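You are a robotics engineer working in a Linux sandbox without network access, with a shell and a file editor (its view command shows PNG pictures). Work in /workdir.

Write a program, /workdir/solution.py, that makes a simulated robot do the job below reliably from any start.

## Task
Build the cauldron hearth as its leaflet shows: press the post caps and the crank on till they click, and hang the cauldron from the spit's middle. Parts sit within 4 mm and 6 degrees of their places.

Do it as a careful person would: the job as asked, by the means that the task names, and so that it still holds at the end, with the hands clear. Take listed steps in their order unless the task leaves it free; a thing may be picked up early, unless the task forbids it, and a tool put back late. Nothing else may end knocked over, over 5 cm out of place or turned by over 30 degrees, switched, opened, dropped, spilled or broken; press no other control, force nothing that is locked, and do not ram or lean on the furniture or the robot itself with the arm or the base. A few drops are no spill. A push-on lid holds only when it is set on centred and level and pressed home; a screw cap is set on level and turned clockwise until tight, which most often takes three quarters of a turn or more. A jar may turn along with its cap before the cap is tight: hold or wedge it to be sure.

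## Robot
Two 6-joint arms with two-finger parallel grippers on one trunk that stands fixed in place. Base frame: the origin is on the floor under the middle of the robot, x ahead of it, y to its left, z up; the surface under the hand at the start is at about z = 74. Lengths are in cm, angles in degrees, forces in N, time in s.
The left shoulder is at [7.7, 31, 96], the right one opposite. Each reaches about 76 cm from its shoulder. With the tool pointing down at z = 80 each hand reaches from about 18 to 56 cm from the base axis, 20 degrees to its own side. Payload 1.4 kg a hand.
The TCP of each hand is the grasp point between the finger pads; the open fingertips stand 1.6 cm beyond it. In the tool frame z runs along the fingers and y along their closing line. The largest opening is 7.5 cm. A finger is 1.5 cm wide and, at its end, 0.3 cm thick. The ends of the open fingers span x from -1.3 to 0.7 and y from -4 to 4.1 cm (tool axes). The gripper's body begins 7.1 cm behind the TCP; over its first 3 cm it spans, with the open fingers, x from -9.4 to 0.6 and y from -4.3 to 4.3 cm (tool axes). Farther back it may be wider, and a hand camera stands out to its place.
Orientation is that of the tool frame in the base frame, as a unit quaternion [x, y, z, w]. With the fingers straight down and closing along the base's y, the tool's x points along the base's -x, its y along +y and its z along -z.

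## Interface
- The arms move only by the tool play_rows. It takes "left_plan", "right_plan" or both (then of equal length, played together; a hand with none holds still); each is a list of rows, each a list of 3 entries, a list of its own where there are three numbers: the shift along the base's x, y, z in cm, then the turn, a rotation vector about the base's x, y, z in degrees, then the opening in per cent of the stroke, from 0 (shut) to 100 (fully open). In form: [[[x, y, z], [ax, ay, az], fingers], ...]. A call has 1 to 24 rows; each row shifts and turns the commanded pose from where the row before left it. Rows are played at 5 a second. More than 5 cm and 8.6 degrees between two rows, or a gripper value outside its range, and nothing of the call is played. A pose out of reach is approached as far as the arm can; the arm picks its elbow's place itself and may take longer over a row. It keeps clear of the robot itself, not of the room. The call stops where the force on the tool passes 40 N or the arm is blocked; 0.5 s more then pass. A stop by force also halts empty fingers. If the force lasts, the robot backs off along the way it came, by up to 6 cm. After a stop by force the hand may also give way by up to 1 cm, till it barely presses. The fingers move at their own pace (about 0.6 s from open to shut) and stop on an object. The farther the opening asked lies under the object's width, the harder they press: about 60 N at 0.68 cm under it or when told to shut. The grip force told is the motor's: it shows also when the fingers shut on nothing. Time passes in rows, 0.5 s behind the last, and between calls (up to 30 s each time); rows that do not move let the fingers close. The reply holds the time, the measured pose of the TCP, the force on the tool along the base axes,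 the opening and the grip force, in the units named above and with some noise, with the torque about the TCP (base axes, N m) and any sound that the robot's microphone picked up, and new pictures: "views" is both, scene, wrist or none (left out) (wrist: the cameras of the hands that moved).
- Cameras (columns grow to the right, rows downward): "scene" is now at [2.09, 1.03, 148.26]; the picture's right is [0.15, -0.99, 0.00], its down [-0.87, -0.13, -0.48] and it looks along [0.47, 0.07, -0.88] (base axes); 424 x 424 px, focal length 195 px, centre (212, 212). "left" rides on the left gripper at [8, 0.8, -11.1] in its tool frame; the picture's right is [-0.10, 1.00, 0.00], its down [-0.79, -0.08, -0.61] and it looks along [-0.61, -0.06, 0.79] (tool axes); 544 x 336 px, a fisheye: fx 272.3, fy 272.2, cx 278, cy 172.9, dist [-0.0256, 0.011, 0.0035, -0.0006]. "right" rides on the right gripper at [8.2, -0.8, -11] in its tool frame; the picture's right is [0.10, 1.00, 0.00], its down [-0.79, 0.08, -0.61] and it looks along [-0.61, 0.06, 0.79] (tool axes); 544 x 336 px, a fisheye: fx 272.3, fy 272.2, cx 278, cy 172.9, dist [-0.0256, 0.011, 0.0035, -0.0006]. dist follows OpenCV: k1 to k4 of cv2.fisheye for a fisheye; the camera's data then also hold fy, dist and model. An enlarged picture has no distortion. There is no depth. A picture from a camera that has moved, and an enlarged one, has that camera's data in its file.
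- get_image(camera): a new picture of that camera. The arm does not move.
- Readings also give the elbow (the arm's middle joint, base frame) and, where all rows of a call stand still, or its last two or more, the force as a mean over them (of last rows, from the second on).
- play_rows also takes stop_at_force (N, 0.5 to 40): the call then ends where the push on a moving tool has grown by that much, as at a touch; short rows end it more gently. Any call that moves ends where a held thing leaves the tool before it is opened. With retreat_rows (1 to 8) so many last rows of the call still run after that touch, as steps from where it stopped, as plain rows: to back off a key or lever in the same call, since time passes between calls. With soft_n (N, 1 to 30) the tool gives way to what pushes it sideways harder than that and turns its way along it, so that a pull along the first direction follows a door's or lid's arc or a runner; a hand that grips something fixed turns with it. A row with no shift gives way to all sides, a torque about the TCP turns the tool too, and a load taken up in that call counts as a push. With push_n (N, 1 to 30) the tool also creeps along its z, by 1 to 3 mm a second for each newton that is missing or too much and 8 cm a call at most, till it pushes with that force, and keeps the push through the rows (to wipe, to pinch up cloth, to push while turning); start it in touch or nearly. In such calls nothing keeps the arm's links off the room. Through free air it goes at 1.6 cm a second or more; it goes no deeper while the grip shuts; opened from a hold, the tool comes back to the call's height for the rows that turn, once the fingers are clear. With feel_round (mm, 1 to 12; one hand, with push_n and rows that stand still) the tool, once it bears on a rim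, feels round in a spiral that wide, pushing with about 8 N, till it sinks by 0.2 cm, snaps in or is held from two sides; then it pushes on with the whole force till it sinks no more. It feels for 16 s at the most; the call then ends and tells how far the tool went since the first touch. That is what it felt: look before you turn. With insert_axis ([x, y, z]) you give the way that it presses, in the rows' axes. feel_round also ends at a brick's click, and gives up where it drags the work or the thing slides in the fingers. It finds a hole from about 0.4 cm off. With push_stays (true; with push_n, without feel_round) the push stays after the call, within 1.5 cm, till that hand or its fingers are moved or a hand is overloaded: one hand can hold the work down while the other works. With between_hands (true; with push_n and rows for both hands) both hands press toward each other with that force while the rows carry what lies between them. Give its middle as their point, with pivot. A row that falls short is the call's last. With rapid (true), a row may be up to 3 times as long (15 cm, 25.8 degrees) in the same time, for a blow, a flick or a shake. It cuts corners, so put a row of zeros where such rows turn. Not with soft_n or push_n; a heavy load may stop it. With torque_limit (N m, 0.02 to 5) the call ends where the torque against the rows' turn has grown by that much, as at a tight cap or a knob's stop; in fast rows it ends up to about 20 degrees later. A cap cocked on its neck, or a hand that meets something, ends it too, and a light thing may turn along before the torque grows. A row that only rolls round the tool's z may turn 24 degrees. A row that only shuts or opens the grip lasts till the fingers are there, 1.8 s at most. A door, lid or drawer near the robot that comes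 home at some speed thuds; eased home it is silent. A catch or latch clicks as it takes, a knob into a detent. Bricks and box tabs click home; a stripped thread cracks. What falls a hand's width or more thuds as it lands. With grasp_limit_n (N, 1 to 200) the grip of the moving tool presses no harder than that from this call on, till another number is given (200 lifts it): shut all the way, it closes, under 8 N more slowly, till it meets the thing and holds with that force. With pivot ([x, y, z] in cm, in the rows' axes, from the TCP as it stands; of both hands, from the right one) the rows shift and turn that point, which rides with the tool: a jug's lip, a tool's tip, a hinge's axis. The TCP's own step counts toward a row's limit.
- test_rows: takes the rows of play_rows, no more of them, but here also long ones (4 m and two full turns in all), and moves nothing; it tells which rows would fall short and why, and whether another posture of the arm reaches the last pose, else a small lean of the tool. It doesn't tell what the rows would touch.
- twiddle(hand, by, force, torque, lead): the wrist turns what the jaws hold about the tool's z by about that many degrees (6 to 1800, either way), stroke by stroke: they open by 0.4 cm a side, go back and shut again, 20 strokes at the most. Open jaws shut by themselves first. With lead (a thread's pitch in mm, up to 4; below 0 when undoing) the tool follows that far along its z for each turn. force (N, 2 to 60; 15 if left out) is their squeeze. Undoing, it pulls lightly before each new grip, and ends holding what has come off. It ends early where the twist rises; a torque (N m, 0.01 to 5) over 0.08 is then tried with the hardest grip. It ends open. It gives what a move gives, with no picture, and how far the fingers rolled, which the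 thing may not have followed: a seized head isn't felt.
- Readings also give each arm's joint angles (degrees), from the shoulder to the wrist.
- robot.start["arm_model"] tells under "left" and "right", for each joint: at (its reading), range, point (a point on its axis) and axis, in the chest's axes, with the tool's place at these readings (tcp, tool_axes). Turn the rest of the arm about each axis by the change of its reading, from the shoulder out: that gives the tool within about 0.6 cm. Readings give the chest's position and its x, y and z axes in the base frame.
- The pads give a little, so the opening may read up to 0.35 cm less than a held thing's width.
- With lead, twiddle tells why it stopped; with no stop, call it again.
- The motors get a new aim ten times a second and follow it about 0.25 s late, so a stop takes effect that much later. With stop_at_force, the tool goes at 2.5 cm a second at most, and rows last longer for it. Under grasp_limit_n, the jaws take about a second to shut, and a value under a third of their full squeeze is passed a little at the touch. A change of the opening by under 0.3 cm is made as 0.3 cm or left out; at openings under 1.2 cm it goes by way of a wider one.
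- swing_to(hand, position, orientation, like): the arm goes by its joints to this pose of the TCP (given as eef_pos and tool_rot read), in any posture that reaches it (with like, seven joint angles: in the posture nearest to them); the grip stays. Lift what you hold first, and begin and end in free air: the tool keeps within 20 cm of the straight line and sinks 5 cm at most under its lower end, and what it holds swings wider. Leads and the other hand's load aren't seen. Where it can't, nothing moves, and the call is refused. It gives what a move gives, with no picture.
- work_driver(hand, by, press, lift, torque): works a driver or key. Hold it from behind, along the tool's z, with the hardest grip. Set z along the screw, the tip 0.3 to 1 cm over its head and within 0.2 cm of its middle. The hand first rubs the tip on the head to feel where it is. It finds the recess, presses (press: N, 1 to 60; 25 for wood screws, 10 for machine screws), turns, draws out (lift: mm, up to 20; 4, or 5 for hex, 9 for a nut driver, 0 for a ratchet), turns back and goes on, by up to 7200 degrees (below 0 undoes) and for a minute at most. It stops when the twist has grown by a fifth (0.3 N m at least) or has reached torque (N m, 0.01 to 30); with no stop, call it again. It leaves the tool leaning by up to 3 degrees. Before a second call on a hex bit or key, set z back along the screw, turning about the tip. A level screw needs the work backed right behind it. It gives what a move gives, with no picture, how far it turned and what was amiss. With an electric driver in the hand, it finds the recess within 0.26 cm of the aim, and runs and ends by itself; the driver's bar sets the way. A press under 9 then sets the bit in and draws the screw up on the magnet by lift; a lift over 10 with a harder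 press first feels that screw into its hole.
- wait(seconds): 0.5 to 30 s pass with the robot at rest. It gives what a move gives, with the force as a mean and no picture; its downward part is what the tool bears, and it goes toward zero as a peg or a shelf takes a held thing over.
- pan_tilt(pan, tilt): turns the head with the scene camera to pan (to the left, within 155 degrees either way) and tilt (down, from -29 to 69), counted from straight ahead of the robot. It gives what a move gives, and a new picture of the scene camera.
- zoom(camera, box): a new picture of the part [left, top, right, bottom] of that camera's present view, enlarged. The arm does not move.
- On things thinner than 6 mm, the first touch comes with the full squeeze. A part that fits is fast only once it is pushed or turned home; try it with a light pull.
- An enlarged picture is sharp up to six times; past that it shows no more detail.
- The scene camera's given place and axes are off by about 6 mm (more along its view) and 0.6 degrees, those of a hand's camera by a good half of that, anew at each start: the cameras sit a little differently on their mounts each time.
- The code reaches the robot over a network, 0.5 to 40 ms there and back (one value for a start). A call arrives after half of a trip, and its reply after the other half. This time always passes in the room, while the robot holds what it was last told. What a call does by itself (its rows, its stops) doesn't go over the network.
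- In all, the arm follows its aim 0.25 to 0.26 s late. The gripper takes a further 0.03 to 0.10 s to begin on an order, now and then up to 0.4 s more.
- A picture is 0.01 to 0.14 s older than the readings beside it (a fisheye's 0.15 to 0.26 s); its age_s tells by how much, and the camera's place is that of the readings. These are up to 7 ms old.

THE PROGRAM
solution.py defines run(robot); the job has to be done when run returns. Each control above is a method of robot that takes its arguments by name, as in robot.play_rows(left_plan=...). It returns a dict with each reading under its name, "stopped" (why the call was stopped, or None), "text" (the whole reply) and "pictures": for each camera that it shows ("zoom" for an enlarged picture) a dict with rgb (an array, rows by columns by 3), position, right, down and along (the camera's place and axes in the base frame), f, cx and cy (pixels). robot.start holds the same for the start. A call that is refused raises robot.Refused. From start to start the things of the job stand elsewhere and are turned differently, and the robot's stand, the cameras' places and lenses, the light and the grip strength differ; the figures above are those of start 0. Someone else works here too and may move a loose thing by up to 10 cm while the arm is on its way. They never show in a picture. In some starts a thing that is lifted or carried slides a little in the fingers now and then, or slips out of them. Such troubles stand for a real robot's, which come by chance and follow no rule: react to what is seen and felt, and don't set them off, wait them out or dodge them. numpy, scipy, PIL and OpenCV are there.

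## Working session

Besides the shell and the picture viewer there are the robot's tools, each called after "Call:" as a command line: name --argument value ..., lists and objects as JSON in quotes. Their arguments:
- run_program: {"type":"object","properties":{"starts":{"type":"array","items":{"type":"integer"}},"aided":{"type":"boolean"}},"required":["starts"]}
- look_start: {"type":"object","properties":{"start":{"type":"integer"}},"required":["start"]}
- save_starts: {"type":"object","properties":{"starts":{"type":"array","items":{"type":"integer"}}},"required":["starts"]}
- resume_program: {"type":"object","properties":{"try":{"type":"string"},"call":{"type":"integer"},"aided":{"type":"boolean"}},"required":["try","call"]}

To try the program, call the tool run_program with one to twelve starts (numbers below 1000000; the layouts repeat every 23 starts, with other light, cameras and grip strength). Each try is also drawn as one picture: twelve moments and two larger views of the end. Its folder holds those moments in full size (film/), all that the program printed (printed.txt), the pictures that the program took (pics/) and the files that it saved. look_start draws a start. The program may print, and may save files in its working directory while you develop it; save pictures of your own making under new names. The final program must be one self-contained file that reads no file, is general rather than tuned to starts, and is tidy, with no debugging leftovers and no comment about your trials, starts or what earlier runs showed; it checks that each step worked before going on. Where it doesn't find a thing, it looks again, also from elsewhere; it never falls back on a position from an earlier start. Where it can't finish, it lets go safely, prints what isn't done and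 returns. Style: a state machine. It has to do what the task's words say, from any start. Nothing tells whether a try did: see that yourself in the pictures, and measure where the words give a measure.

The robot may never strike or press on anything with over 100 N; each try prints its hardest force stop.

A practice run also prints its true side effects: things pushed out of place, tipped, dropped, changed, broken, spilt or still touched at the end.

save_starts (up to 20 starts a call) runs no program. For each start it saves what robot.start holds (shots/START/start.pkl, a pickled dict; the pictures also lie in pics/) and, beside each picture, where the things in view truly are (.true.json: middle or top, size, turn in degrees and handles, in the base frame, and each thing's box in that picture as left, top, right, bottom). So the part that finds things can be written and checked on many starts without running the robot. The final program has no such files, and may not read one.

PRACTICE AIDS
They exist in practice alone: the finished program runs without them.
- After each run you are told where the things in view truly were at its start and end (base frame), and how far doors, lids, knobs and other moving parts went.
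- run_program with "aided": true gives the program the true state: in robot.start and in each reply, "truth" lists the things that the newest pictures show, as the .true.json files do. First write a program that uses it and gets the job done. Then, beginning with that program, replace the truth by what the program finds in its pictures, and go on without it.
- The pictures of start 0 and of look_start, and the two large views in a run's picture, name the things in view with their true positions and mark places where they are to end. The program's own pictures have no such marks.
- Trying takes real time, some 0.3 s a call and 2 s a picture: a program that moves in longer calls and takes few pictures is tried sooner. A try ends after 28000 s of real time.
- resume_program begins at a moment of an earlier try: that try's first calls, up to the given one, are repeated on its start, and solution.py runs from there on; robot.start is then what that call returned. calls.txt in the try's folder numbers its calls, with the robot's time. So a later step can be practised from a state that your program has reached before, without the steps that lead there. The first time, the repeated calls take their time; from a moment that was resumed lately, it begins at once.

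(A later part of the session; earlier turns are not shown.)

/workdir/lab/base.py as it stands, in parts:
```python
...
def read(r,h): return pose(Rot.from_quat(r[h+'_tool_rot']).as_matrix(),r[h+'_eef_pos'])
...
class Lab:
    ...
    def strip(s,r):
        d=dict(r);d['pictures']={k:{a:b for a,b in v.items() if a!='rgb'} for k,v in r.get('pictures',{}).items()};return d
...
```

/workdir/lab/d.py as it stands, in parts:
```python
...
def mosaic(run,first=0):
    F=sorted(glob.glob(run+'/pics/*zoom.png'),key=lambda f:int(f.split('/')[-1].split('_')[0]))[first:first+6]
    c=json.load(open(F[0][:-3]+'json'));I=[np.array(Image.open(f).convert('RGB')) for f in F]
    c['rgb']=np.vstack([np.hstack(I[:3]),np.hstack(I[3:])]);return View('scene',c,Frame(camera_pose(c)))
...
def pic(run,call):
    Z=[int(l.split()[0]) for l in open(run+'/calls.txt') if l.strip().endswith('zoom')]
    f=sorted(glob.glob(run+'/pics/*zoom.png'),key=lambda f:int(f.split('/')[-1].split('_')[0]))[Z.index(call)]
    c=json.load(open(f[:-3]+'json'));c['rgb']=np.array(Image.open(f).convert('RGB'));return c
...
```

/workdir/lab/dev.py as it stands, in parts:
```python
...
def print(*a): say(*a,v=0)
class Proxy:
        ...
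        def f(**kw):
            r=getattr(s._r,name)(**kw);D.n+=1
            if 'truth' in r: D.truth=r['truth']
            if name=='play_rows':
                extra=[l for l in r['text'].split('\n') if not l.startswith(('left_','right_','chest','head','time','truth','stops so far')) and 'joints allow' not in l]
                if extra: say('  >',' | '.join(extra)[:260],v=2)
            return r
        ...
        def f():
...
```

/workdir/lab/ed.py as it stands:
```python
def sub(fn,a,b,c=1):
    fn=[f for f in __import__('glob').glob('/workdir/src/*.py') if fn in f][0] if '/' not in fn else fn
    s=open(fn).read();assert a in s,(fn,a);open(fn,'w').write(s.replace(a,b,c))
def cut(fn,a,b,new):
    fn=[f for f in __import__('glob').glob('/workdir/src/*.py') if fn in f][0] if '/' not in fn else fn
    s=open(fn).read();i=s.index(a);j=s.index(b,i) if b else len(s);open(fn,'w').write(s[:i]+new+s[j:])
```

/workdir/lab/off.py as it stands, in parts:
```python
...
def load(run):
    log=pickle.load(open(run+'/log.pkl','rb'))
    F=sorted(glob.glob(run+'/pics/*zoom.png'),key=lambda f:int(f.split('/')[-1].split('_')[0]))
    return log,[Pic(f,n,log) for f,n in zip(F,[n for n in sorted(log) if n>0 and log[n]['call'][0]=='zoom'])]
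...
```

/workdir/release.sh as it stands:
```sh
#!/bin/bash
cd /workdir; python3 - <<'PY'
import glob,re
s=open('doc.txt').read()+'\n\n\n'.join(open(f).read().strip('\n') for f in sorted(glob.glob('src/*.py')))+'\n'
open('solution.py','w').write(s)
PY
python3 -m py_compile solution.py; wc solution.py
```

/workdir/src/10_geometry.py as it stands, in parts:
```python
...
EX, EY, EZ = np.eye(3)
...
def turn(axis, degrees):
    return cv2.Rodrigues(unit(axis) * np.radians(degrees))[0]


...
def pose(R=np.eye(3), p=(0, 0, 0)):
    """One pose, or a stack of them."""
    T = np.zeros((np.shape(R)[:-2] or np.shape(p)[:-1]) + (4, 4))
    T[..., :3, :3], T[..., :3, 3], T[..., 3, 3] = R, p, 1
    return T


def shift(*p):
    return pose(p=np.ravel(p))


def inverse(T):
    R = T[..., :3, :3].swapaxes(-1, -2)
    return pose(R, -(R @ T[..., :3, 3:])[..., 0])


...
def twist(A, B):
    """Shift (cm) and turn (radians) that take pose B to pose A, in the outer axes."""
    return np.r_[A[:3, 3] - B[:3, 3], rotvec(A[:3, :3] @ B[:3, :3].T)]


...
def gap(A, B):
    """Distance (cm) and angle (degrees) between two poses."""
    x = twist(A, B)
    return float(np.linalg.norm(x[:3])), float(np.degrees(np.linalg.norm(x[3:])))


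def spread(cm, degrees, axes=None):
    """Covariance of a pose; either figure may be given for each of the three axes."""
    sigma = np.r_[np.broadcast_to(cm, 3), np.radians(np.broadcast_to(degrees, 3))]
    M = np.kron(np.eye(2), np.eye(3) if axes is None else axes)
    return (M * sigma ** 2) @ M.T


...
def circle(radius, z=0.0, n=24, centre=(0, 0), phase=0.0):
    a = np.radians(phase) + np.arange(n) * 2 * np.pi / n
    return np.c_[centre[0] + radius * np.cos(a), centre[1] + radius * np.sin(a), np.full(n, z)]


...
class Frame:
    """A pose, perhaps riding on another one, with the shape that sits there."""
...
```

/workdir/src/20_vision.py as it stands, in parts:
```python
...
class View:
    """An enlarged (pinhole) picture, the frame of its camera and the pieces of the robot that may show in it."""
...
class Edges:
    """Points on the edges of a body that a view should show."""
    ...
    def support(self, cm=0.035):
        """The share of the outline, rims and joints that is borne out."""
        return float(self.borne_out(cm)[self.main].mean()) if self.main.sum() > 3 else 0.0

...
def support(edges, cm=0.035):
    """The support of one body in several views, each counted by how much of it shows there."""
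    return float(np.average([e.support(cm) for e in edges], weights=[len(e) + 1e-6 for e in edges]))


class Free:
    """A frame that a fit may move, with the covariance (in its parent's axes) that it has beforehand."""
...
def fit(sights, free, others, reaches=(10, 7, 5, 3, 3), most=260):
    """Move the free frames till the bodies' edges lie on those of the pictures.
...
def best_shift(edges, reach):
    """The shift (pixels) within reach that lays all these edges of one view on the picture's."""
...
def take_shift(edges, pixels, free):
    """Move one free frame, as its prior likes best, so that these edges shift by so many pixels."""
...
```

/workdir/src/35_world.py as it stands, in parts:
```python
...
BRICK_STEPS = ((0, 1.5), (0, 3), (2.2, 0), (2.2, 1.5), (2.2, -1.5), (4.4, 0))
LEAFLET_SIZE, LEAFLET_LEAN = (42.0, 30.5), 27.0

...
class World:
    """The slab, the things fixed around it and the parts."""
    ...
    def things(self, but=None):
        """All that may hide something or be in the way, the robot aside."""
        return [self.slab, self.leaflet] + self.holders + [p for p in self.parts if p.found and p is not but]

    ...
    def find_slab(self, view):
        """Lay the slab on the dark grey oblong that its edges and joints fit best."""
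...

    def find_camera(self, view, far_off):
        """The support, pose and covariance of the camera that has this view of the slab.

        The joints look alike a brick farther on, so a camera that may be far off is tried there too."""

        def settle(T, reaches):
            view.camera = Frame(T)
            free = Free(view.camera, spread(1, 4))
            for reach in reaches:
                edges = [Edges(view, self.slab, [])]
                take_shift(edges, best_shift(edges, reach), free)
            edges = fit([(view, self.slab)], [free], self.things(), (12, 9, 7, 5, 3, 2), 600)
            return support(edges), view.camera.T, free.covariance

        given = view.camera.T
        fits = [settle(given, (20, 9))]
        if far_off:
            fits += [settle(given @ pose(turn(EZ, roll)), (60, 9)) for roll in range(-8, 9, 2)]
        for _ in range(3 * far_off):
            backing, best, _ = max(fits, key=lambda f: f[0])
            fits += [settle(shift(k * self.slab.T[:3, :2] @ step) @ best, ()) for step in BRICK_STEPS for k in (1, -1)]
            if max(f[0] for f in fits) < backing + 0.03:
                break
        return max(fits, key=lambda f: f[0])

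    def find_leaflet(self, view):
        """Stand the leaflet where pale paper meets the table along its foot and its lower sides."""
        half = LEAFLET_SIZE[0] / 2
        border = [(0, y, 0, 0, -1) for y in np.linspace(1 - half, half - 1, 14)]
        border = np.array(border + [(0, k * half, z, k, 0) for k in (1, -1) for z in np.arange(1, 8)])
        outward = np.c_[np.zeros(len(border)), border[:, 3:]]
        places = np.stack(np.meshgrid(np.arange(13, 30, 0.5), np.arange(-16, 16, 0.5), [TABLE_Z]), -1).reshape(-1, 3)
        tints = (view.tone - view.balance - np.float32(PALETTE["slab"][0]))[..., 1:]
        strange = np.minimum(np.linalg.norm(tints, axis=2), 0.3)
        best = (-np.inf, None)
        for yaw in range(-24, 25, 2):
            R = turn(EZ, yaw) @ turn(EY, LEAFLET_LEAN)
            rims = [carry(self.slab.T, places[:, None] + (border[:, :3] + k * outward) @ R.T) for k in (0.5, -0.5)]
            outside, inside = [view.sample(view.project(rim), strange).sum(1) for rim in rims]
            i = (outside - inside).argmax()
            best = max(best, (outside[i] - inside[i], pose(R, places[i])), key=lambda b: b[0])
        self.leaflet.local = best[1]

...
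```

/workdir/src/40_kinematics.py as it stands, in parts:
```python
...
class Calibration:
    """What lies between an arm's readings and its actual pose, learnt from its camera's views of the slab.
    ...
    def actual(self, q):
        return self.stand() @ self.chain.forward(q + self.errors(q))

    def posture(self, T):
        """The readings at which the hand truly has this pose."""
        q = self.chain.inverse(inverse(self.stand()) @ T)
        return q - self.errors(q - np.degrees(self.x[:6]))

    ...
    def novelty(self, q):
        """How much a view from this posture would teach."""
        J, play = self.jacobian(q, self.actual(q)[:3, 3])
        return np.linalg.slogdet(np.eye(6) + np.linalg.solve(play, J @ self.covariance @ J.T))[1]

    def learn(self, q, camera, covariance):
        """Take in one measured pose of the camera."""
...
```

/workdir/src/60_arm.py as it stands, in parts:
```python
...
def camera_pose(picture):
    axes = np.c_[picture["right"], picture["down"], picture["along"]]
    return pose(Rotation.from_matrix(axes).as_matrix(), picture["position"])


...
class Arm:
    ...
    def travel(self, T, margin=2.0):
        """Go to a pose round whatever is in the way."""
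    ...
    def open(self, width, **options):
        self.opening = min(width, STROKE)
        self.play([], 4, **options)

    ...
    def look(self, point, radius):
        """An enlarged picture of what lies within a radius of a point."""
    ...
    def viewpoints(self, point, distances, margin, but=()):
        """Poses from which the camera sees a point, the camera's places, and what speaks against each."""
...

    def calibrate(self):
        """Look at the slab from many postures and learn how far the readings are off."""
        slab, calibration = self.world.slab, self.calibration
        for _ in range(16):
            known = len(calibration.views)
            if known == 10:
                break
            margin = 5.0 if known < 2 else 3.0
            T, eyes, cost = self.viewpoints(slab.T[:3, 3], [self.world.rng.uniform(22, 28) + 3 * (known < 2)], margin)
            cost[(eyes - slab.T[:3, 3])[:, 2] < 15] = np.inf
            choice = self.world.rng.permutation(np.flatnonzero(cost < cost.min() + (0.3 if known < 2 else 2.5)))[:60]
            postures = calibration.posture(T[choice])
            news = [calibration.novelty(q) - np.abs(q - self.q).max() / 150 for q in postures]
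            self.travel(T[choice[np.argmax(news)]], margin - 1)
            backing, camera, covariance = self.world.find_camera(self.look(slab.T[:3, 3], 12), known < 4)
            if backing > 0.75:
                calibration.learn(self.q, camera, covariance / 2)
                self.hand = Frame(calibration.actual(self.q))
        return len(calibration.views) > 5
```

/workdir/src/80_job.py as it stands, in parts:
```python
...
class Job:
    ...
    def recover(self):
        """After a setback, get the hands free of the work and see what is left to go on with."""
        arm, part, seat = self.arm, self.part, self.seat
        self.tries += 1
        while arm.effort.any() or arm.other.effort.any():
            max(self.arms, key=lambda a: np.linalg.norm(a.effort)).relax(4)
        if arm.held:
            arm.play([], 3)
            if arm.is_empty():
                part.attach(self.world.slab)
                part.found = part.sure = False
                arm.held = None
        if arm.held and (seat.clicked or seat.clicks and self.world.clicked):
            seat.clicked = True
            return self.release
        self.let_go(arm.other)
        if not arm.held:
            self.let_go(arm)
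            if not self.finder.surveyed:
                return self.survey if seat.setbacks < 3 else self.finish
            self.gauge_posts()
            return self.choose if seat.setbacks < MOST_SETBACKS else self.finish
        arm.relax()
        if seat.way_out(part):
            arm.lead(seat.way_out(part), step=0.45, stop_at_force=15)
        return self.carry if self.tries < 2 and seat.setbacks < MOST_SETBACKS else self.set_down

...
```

```bash
cd /workdir && grep -n "^class View" -A28 src/20_vision.py; cat > lab/cam.py <<'EOF'
exec(open('/workdir/lab/d.py').read())
R='/workdir/runs/'
w,v0,_=load(R+'054_start182/cam/0035.pkl',None,K)
mount,hand,screens=v0.camera.local,v0.camera.parent,v0.screens
for n in (36,38,40,42,44,46,48,51):
    c=pic(R+'053_start182',n);hand.T=camera_pose(c)@inverse(mount)
    v=View('right',c,Frame(mount,hand),screens);given=v.camera.T
    b,T,_=w.find_camera(v,True);x=twist(T,given)
    print(n,v.size,'f',v.f,'%.2f'%b,x[:3],np.degrees(x[3:]))
EOF
time python3 lab/cam.py 2>&1 | tail -20
```

```text
9:class View:
10-    """An enlarged (pinhole) picture, the frame of its camera and the pieces of the robot that may show in it."""
11-
12-    def __init__(self, source, picture, camera, screens=()):
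13-        self.source, self.camera, self.screens = source, camera, list(screens)
14-        self.balance = self.doubt = None
15-        self.rgb = np.asarray(picture["rgb"])
16-        self.f = picture["f"]
17-        self.centre = np.array([picture["cx"], picture["cy"]]) - 0.5
18-        self.size = np.array(self.rgb.shape[1::-1])
19-        smooth = cv2.GaussianBlur(self.rgb.astype(np.float32), (0, 0), 0.8)
20-        self.tone = np.log(smooth + 14) @ TINTS.T
21-
22-    @cached_property
23-    def light(self):
24-        """The picture in linear light, in which blur doesn't shift an edge toward its dark side."""
25-        return cv2.GaussianBlur((self.rgb / np.float32(255)) ** 2.2, (0, 0), 0.7)
26-
27-    def project(self, points):
28-        d = carry(inverse(self.camera.T), points)
29-        return self.centre + self.f * d[..., :2] / np.maximum(d[..., 2:], 0.5)
30-
31-    def rays(self, pixels):
32-        d = np.c_[(np.atleast_2d(pixels) - self.centre) / self.f, np.ones(len(np.atleast_2d(pixels)))]
33-        return unit(d @ self.camera.T[:3, :3].T)
34-
35-    def at_height(self, pixels, z):
36-        eye, d = self.camera.T[:3, 3], self.rays(pixels)
37-        return eye + d * ((z - eye[2]) / d[:, 2])[:, None]
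0 36 [544 544] f 475.20 0.75 [-0.94 5.8 1.38] [0.06 -4.65 1.52]
0 38 [544 544] f 554.50 0.88 [-0.88 -1.2 -0.5] [-1.61 -5.78 2.22]
0 40 [544 544] f 515.00 0.94 [-0.95 -1.24 -0.68] [-0.48 -5.63 2.46]
0 42 [544 544] f 455.00 0.81 [-1.88 -0.12 0.12] [0.43 -1.17 2.39]
0 44 [544 544] f 439.80 0.94 [-1.22 0.04 0.48] [0.18 -1.52 2.27]
0 46 [544 544] f 415.80 0.93 [-1.35 0.1 0.49] [0.22 -1.63 2.6]
0 48 [544 544] f 510.30 0.95 [-1.2 0.1 0.46] [0.32 -1.51 2.3]
0 51 [544 544] f 470.10 0.94 [-2.38 -0.56 -0.31] [-0.92 -4.41 2.39]
real	0m13.194s
user	0m12.850s
sys	0m0.596s
```

```bash
cd /workdir && cp -r src /tmp/src_rel3 && cat > /tmp/e.py <<'EOF'
exec(open('/workdir/lab/ed.py').read())
cut('35_','    def find_camera(self, view, far_off):','    def find_leaflet(self, view):','''    def find_camera(self, view, far_off):
        """The support, pose and covariance of the camera that has this view of the slab.

        The joints look alike a brick farther on, so a camera that may be far off is tried there too."""

        def settle(T, reaches):
            view.camera = Frame(T)
            free = Free(view.camera, spread(1, 4))
            for reach in reaches:
                edges = [Edges(view, self.slab, [])]
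                take_shift(edges, best_shift(edges, reach), free)
            edges = fit([(view, self.slab)], [free], self.things(), (12, 9, 7, 5, 3, 2), 600)
            return support(edges) - 0.05 * max(gap(view.camera.T, given)[0] - 3.5, 0), view.camera.T, free.covariance

        def best(among):
            return max(among, key=lambda f: f[0])

        given = view.camera.T
        fits = [settle(given, (20, 9))]
        for tilt in [np.eye(3), *(turn(axis, 5) for axis in circle(1, 0, 6))] * far_off:
            if best(fits)[0] > SURE_OF_SLAB:
                break
            near = [settle(given @ pose(tilt @ turn(EZ, roll)), (60, 9)) for roll in range(-8, 9, 2)]
            for _ in range(3):
                backing, T, _ = best(near)
                near += [settle(shift(k * self.slab.T[:3, :2] @ step) @ T, ()) for step in BRICK_STEPS for k in (1, -1)]
                if best(near)[0] < backing + 0.03:
                    break
            fits += near
        return best([*fits, settle(best(fits)[1], ())])

''')
sub('35_','LEAFLET_SIZE, LEAFLET_LEAN','SURE_OF_SLAB = 0.88\nLEAFLET_SIZE, LEAFLET_LEAN')
EOF
cat lab/ed.py; python3 /tmp/e.py; grep -n "SURE_OF" src/*.py; grep -n "def circle" -A5 src/10_geometry.py
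cat > lab/cam.py <<'EOF'
exec(open('/workdir/lab/d.py').read())
import sys,time
R='/workdir/runs/'
S={}
for h,n in (('left',11),('right',35)):
    w,v0,_=load(R+'054_start182/cam/%04d.pkl'%n,None,K);S[h]=(v0.camera.local,v0.camera.parent,v0.screens[:len(v0.screens)//2])
runs=[r for p in('047','048','049','053') for r in sorted(glob.glob(R+p+'_start*'))][int(sys.argv[1])::2]
out=[]
for run in runs:
    w=World(K);m=mosaic(run);assert w.find_slab(m)
    Z=[int(l.split()[0]) for l in open(run+'/calls.txt') if l.strip().endswith('zoom')][6:]
    res=[]
    for h,n in [('left',z) for z in Z[:7]]+[('right',z) for z in Z[12:19]]:
        mount,hand,screens=S[h];c=pic(run,n);hand.T=camera_pose(c)@inverse(mount)
        v=View(h,c,Frame(mount,hand),screens);given=v.camera.T;t=time.time()
        b,T,_=w.find_camera(v,True);d=gap(T,given);res.append('%.2f'%b+('(%.1f,%.0f)'%d if b<.88 or d[0]>3 else ''));out.append((b,*d,time.time()-t))
    print(run.split('/')[-1],' '.join(res),flush=True)
o=np.array(out);print(np.percentile(o,[0,1,5,50,95,99,100],axis=0))
EOF
(OMP_NUM_THREADS=1 python3 lab/cam.py 0 > /tmp/c0.txt 2>&1 &  OMP_NUM_THREADS=1 python3 lab/cam.py 1 > /tmp/c1.txt 2>&1; wait); cat /tmp/c0.txt /tmp/c1.txt | cut -c3-
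```

```text
def sub(fn,a,b,c=1):
    fn=[f for f in __import__('glob').glob('/workdir/src/*.py') if fn in f][0] if '/' not in fn else fn
    s=open(fn).read();assert a in s,(fn,a);open(fn,'w').write(s.replace(a,b,c))
def cut(fn,a,b,new):
    fn=[f for f in __import__('glob').glob('/workdir/src/*.py') if fn in f][0] if '/' not in fn else fn
    s=open(fn).read();i=s.index(a);j=s.index(b,i) if b else len(s);open(fn,'w').write(s[:i]+new+s[j:])
src/35_world.py:6:SURE_OF_SLAB = 0.88
src/35_world.py:157:            if best(fits)[0] > SURE_OF_SLAB:
112:def circle(radius, z=0.0, n=24, centre=(0, 0), phase=0.0):
113-    a = np.radians(phase) + np.arange(n) * 2 * np.pi / n
114-    return np.c_[centre[0] + radius * np.cos(a), centre[1] + radius * np.sin(a), np.full(n, z)]
115-
116-
117-def rectangle(x, y, z, centre=(0, 0)):
aceback (most recent call last):
File "/workdir/lab/cam.py", line 17, in <module>
  print(run.split('/')[-1],' '.join(res),flush=True)
  ~~~~~^^^^^^^^^^^^^^^^^^^^^^^^^^^^^^^^^^^^^^^^^^^^^
peError: print() got an unexpected keyword argument 'flush'
aceback (most recent call last):
File "/workdir/lab/cam.py", line 17, in <module>
  print(run.split('/')[-1],' '.join(res),flush=True)
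  ~~~~~^^^^^^^^^^^^^^^^^^^^^^^^^^^^^^^^^^^^^^^^^^^^^
peError: print() got an unexpected keyword argument 'flush'
```

```bash
cd /workdir && sed -i 's/,flush=True//' lab/cam.py; (OMP_NUM_THREADS=1 python3 lab/cam.py 0 > /tmp/c0.txt 2>&1 &  OMP_NUM_THREADS=1 python3 lab/cam.py 1 > /tmp/c1.txt 2>&1; wait); cat /tmp/c0.txt /tmp/c1.txt | cut -c3-
```

```text
047_start18 0.93 0.88 0.94 0.94 0.93 0.92 0.92 0.91 0.93 0.94 0.94 0.93 0.93 0.93
047_start20 0.94 0.89 0.94 0.93 0.94 0.93 0.93 0.94 0.92 0.91 0.94 0.93 0.90 0.91
047_start22 0.94 0.94 0.94 0.94 0.93 0.93 0.93 0.94 0.94 0.95 0.92 0.95 0.95 0.91
048_start82 0.93 0.93 0.94 0.93 0.93 0.93 0.93 0.92 0.92 0.92 0.91 0.93 0.93 0.92
048_start84 0.94 0.92 0.93 0.94 0.91 0.92 0.93 0.92 0.92 0.92 0.93 0.93 0.94 0.93
048_start86 0.92 0.93 0.92 0.93 0.94 0.93 0.91 0.87(2.1,5) 0.85(2.1,5) 0.93 0.94 0.92 0.93 0.94
049_start162 0.92 0.93 0.93 0.93 0.93 0.93 0.92 0.94 0.93 0.93 0.94 0.93 0.94 0.95
049_start164 0.93 0.92 0.93 0.94 0.94 0.91 0.92 0.93 0.94 0.92 0.93 0.93 0.92 0.93
049_start166 0.93 0.93 0.94 0.94 0.93 0.93 0.91 0.94 0.93 0.94 0.92 0.92 0.94 0.94
049_start168 0.94 0.93 0.93 0.94 0.92 0.92 0.94 0.93 0.94 0.93 0.94 0.94 0.94 0.94
049_start170 0.94 0.94 0.94 0.93 0.94 0.94 0.94 0.95 0.94 0.87(1.9,2) 0.95 0.00(0.0,0) 0.90 0.00(0.0,0)
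049_start172 0.93 0.91 0.92 0.93 0.93 0.91 0.91 0.92 0.94 0.93 0.93 0.93 0.91 0.91
053_start180 0.93 0.92 0.93 0.92 0.93 0.93 0.92 0.93 0.94 0.93 0.92 0.94 0.93 0.92
053_start182 0.94 0.95 0.92 0.91 0.93 0.94 0.91 0.94 0.92 0.94 0.93 0.95 0.94 0.93
053_start184 0.94 0.94 0.94 0.93 0.94 0.93 0.93 0.93 0.87(1.3,5) 0.90 0.92 0.91 0.93 0.93
053_start186 0.94 0.94 0.93 0.93 0.95 0.93 0.94 0.92 0.91 0.89 0.92 0.88 0.93 0.94
053_start188 0.68(3.7,6) 0.95 0.94 0.94 0.94 0.95 0.94 0.94 0.95 0.41(3.4,11) 0.93 0.77(3.0,9) 0.96 0.00(0.0,0)
053_start190 0.93 0.94 0.93 0.93 0.93 0.91 0.92 0.94 0.93 0.94 0.93 0.95 0.94 0.91
[[0. 0. 0. 0.06] [0.21 0.03 0.13 0.08] [0.89 0.51 1.03 0.08] [0.93 1.11 2.76 0.1] [0.95 2.33 5.86 4.34] [0.95 2.88 6.36 8.12] [0.96 3.7 10.54 9.48]]
047_start19 0.91 0.93 0.94 0.94 0.93 0.92 0.95 0.93 0.93 0.94 0.94 0.94 0.91 0.93
047_start21 0.93 0.94 0.92 0.92 0.94 0.92 0.92 0.93 0.94 0.93 0.93 0.92 0.94 0.94
048_start81 0.93 0.93 0.92 0.94 0.92 0.94 0.94 0.93 0.93 0.94 0.94 0.93 0.93 0.92
048_start83 0.92 0.90 0.93 0.93 0.92 0.92 0.92 0.93 0.91 0.94 0.94 0.93(3.0,8) 0.93(3.2,8) 0.94
048_start85 0.91 0.91 0.94 0.91 0.92 0.91 0.93 0.94 0.95 0.94 0.94 0.93 0.91 0.91
049_start161 0.93 0.93 0.93 0.93 0.93 0.92 0.93 0.93 0.94 0.94 0.92 0.95 0.90 0.91
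049_start163 0.92 0.93 0.93 0.89 0.90 0.90 0.92 0.93 0.93 0.94 0.92 0.93 0.93 0.94
049_start165 0.93 0.94 0.94 0.93 0.94 0.93 0.93 0.93 0.93 0.92 0.94 0.00(0.0,0) 0.98 0.00(0.0,0)
049_start167 0.89 0.92 0.91 0.93 0.91 0.94 0.91 0.94 0.71(1.7,3) 0.94 0.93 0.91 0.91 0.90
049_start169 0.95 0.94 0.94 0.93 0.92 0.94 0.93 0.93 0.94 0.92 0.93 0.92 0.92 0.93
049_start171 0.94 0.93 0.94 0.93 0.93 0.92 0.95 0.93 0.94 0.90 0.69(4.0,8) 0.94 0.95 0.94
053_start179 0.93 0.89 0.90 0.93 0.93 0.92 0.94 0.94 0.93 0.91 0.93 0.93 0.94 0.93
053_start181 0.91 0.92 0.93 0.93 0.92 0.92 0.88 0.94 0.91 0.90 0.94 0.92 0.94 0.95
053_start183 0.93 0.94 0.94 0.91 0.90 0.91 0.94 0.93 0.92 0.94 0.93 0.93 0.93 0.93
053_start185 0.95 0.94 0.93 0.93 0.93 0.92 0.92 0.92 0.94 0.93 0.90 0.92 0.93 0.92
053_start187 0.94 0.94 0.93 0.94 0.93 0.91 0.92 0.94 0.92 0.93 0.94 0.94 0.93 0.93
053_start189 0.92 0.93 0.93 0.93 0.94 0.91 0.92 0.93 0.94 0.93 0.91 0.90 0.93 0.93
[[0. 0. 0. 0.05] [0.69 0.22 0.38 0.08] [0.9 0.44 1.08 0.08] [0.93 1.22 2.93 0.1] [0.94 2.64 6.15 4.8] [0.95 2.92 8.24 7.54] [0.98 3.98 8.44 12. ]]
```

```bash
cd /workdir && cat > /tmp/e.py <<'EOF'
exec(open('/workdir/lab/ed.py').read())
cut('60_','    def calibrate(self):',None,'''    def calibrate(self):
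        """Look at the slab from many postures and learn how far the readings are off; tells whether that worked."""
        slab, calibration = self.world.slab, self.calibration
        for attempt in range(16):
            known = len(calibration.views)
            if known == 10:
                break
            margin, latitude = (5.0, min(0.3 + 0.7 * (attempt - known), 2.5)) if known < 2 else (3.0, 2.5)
            T, eyes, cost = self.viewpoints(slab.T[:3, 3], [self.world.rng.uniform(22, 28) + 3 * (known < 2)], margin)
            cost[(eyes - slab.T[:3, 3])[:, 2] < 15] = np.inf
            choice = self.world.rng.permutation(np.flatnonzero(cost < cost.min() + latitude))[:60]
            postures = calibration.posture(T[choice])
            news = [calibration.novelty(q) - np.abs(q - self.q).max() / 150 for q in postures]
            pick = self.world.rng.integers(len(news)) if attempt > known < 2 else np.argmax(news)
            self.travel(T[choice[pick]], margin - 1)
            backing, camera, covariance = self.world.find_camera(self.look(slab.T[:3, 3], 12), known < 4)
            if backing > SURE_OF_SLAB - 0.03 - 0.005 * attempt:
                calibration.learn(self.q, camera, covariance / 2)
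                self.hand = Frame(calibration.actual(self.q))
        if len(calibration.views) < 6:
            self.calibration = Calibration(self.chain, calibration.seat)
            self.hand = Frame(self.calibration.actual(self.q))
        return bool(self.calibration.views)
''')
sub('80_','return self.survey if seat.setbacks < 3 else self.finish','return self.survey if seat.setbacks < 5 else self.finish')
EOF
python3 /tmp/e.py; sed -n 50,200p src/60_arm.py; cat runs/053_start188/printed.txt; cut -c1-40 runs/053_start188/calls.txt | sed -n 1,60p | tr '\n' ';'
```

```text
        self.hand = Frame(self.bias @ self.calibration.actual(self.q))
        if self.held:
            self.held.parent = self.hand

    def is_empty(self):
        """Whether the fingers have shut farther than what they were to grip would let them."""
        return self.width < max(self.grip[0] - 0.6, 0.15)

    def holds_well(self):
        """Whether the held part is as thick as the fingers stand open, some way in from the edges of their pads."""
        x, y, z = carry(self.held.local, self.held.shape.dots).T
        y = y[(z < 1.45) & (x < 0.55) & (x > z - 2)]
        return len(y) > 0 and np.ptp(y) > self.width - 0.25

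    def dots(self):
        links, sizes = arm_balls(self.chain, self.q[None])
        return ball_dots(np.r_[links[0], hand_centres(self.hand.T[None], self.width)[0]], np.r_[sizes, BALLS[:, 3]])

    def load(self):
        return carry(self.held.local, self.held.shape.dots[::6]) if self.held else None

    def aloft(self, T):
        """How high above the ground the hand and its load are in each of a stack of poses."""
        points = np.concatenate([hand_centres(T, self.width + LEAVE_SLACK), carry(T, self.load())], 1)
        return (points[..., 2] - self.world.level(points) - np.r_[BALLS[:, 3], 0 * self.load()[:, 0]]).min(1)

    def screens(self, margin):
        half = self.width / 2 + 0.1
        return [Frame(shift(0, y, 0), self.hand, shape, margin) for y, shape in zip((half, -half, 0), PIECES)]

    # -- moving

    def play(self, commands, rest=2, **options):
        """Play commanded poses and some rows at rest."""
        rows, percent = [], float(np.clip(100 * self.opening / STROKE, 0, 100))
        for T in list(commands) + [None] * rest:
            x = np.zeros(6) if T is None else twist(T, self.command)
            self.command = nudge(self.command, x)
            n = int(max(np.linalg.norm(x[:3]) / 4.8, np.degrees(np.linalg.norm(x[3:])) / 8.3)) + 1
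            rows += [[(x[:3] / n).tolist(), np.degrees(x[3:] / n).tolist(), percent]] * n
        for chunk in np.array_split(np.arange(len(rows)), (len(rows) + 23) // 24):
            reply = self.robot.play_rows(**{self.name + "_plan": [rows[i] for i in chunk]}, **options)
            self.read(reply)
            self.world.clicked |= "snap" in reply["text"] or "click" in reply["text"]
            if reply["stopped"] or "out of reach" in reply["text"]:
                self.start_afresh()
                raise Setback(reply["stopped"] or f"the {self.name} arm fell short")

    def start_afresh(self):
        """The robot has dropped part of what it was told: go on from where the arm is."""
        self.command, self.goal, self.effort = self.chain.forward(self.q + self.sag), self.q, np.zeros(3)

    def lags(self, cm):
        return max(np.divide(gap(self.chain.forward(self.goal), self.reading), (1, 2.5))) > cm

    def at_ease(self):
        """Learn each joint's sag from how it has followed its command, now that nothing touches the hand.

        More than a joint can sag means that the robot's command differs from the one on record."""
        if self.lags(1):
            self.play([], 5)
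        if self.lags(2):
            self.start_afresh()
        sag = self.sag + 0.6 * (self.goal - self.q)
        self.sag = np.clip(sag, -0.8, 0.8)
        self.command = nudge(self.command, twist(*self.chain.forward(self.q + [self.sag, sag])))
        self.goal, self.effort = self.q, np.zeros(3)

    def order(self, q, torques=0.0):
        """The command that takes the joints on to a posture, against their friction, if nothing is in the way."""
        if leeway(q) < -3:
            self.goal = self.q
            raise Setback("a pose is out of reach")
        self.heading = np.clip(self.heading + (q - self.goal) / 0.15, -1, 1)
        self.goal = q
        return self.chain.forward(q + self.sag + self.heading * DRAG + torques * GIVE)

    def line(self, poses, step):
        """Commands along straight lines through true poses."""
        commands = []
        for T in poses:
            start = self.bias @ self.calibration.actual(self.goal)
            x = twist(T, start)
            n = int(max(np.linalg.norm(x[:3]), np.degrees(np.linalg.norm(x[3:])) / 2.5) / step) + 1
            way = np.array([nudge(start, x * k / n) for k in range(1, n + 1)])
            commands += map(self.order, self.calibration.posture(inverse(self.bias) @ way))
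        return commands

    def glide(self, *poses, step=1.0, **options):
        """Move straight through free air."""
        self.play(self.line(poses, step), 3, **options)
        self.at_ease()

    def lead(self, poses, **options):
        """Glide so that the held part goes through some poses."""
        self.glide(*[T @ inverse(self.held.local) for T in poses], **options)

    def settle(self, T, point=(0, 0, 0), within=0.06, way=np.zeros(3), **options):
        """Glide to a pose, and again till a point of the tool is close enough to its place; less so along a way."""
        for allowance in (1, 1, 1, 1.3, 1.6, 2, 2.4, 2.8):
            self.glide(T, step=0.6, **options)
            miss = carry(self.hand.T, point) - carry(T, point)
            if np.linalg.norm(miss - 0.7 * way * (miss @ way)) < within * allowance:
                break

    def bear(self, point, *stages):
        """Work in touch. Each stage is a pose to aim at, the force with which a point of the tool
        is to bear on what it meets there, and the rows to take for it."""
        commands, start, effort = [], self.bias @ self.calibration.actual(self.goal), self.effort
        for T, force, rows in stages:
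            for k in np.arange(1, rows + 1) / rows:
                q = self.calibration.posture(inverse(self.bias) @ nudge(start, k * twist(T, start)))
                commands.append(self.order(q, self.chain.torques(q, carry(T, point), (1 - k) * effort + k * force)))
            start, effort = T, force * np.ones(3)
        self.effort, self.contact = effort, point
        self.play(commands, 3)

    def relax(self, by=np.inf):
        """Stay, and bear so many newtons less on whatever the hand meets."""
        force = np.linalg.norm(self.effort)
        self.bear(self.contact, (self.hand.T, unit(self.effort) * max(force - by, 0), 1 + int(min(force, by) / 4)))

    def travel(self, T, margin=2.0):
        """Go to a pose round whatever is in the way."""
        goal, space = self.calibration.posture(T), Space(self, floor=self.world.headroom())
        path = None
        for room in (margin, margin / 2) if leeway(goal) > -1 else ():
            path = space.route(goal, room) if path is None else path
        if path is None:
            raise Setback("no way leads there")
        self.bias = pose()
        self.play([self.order(q) for q in path])
        self.at_ease()

    def park(self, margin=2.5):
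        T = pose(aim(20 * self.side), (26, 42 * self.side, 101))
        if gap(T, self.hand.T)[0] > 4:
            self.travel(T, margin)

    def open(self, width, **options):
        self.opening = min(width, STROKE)
        self.play([], 4, **options)

    def shut(self):
        """Shut the fingers, and again a little higher if they catch on something wider; tells whether they have the part."""
        for attempt in range(3):
            if attempt:
                self.open(self.grip[0] + TAKE_SLACK + 0.2)
                self.settle(shift(0, 0, 0.2) @ self.hand.T, within=0.1)
            self.open(0, grasp_limit_n=SQUEEZE)
            self.play([], 3)
setback: the left hand doesn't see the slab
setback: the left arm fell short
the hearth is built
1 3.9 s play_rows;2 7.3 s play_rows;3 8.5 s pan_tilt;4 8.5 s zoom;5 8.6 s zoom;6 8.6 s zoom;7 8.6 s zoom;8 8.6 s zoom;9 8.7 s zoom;10 18.2 s play_rows;11 18.2 s zoom;12 21.9 s play_rows;13 21.9 s zoom;14 25.2 s play_rows;15 25.3 s zoom;16 29.4 s play_rows;17 29.4 s zoom;18 32.8 s play_rows;19 32.8 s zoom;20 36.5 s play_rows;21 36.5 s zoom;22 39.5 s play_rows;23 39.5 s zoom;24 43.7 s play_rows;25 43.7 s zoom;26 48.2 s play_rows;27 48.2 s zoom;28 51.1 s play_rows;29 51.1 s zoom;30 53.8 s play_rows;31 53.8 s zoom;32 57.0 s play_rows;33 57.0 s zoom;34 61.8 s play_rows;35 61.8 s zoom;36 67.7 s play_rows;37 67.7 s zoom;38 73.1 s play_rows;39 73.1 s zoom;40 78.2 s play_rows;41 78.2 s zoom;42 82.3 s play_rows;43 82.4 s zoom;44 82.4 s zoom;45 82.4 s zoom;46 82.4 s zoom;47 82.5 s zoom;48 82.5 s zoom;49 88.0 s play_rows;50 88.0 s zoom;51 91.7 s play_rows;52 91.7 s zoom;53 94.6 s play_rows;54 94.6 s zoom;55 98.9 s play_rows;56 98.9 s zoom;57 100.6 s play_rows;58 100.6 s zoom;59 104.4 s play_rows;60 107.7 s play_rows;
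```

```bash
cd /workdir && sed -i 's/if attempt > known < 2 else/if known < min(attempt, 2) else/' src/60_arm.py && ./release.sh && python3 lab/unused.py && cp solution.py old/release_4.py
```

```text
  3138  19200 155577 solution.py
local awry {'part'}
long lines []
```

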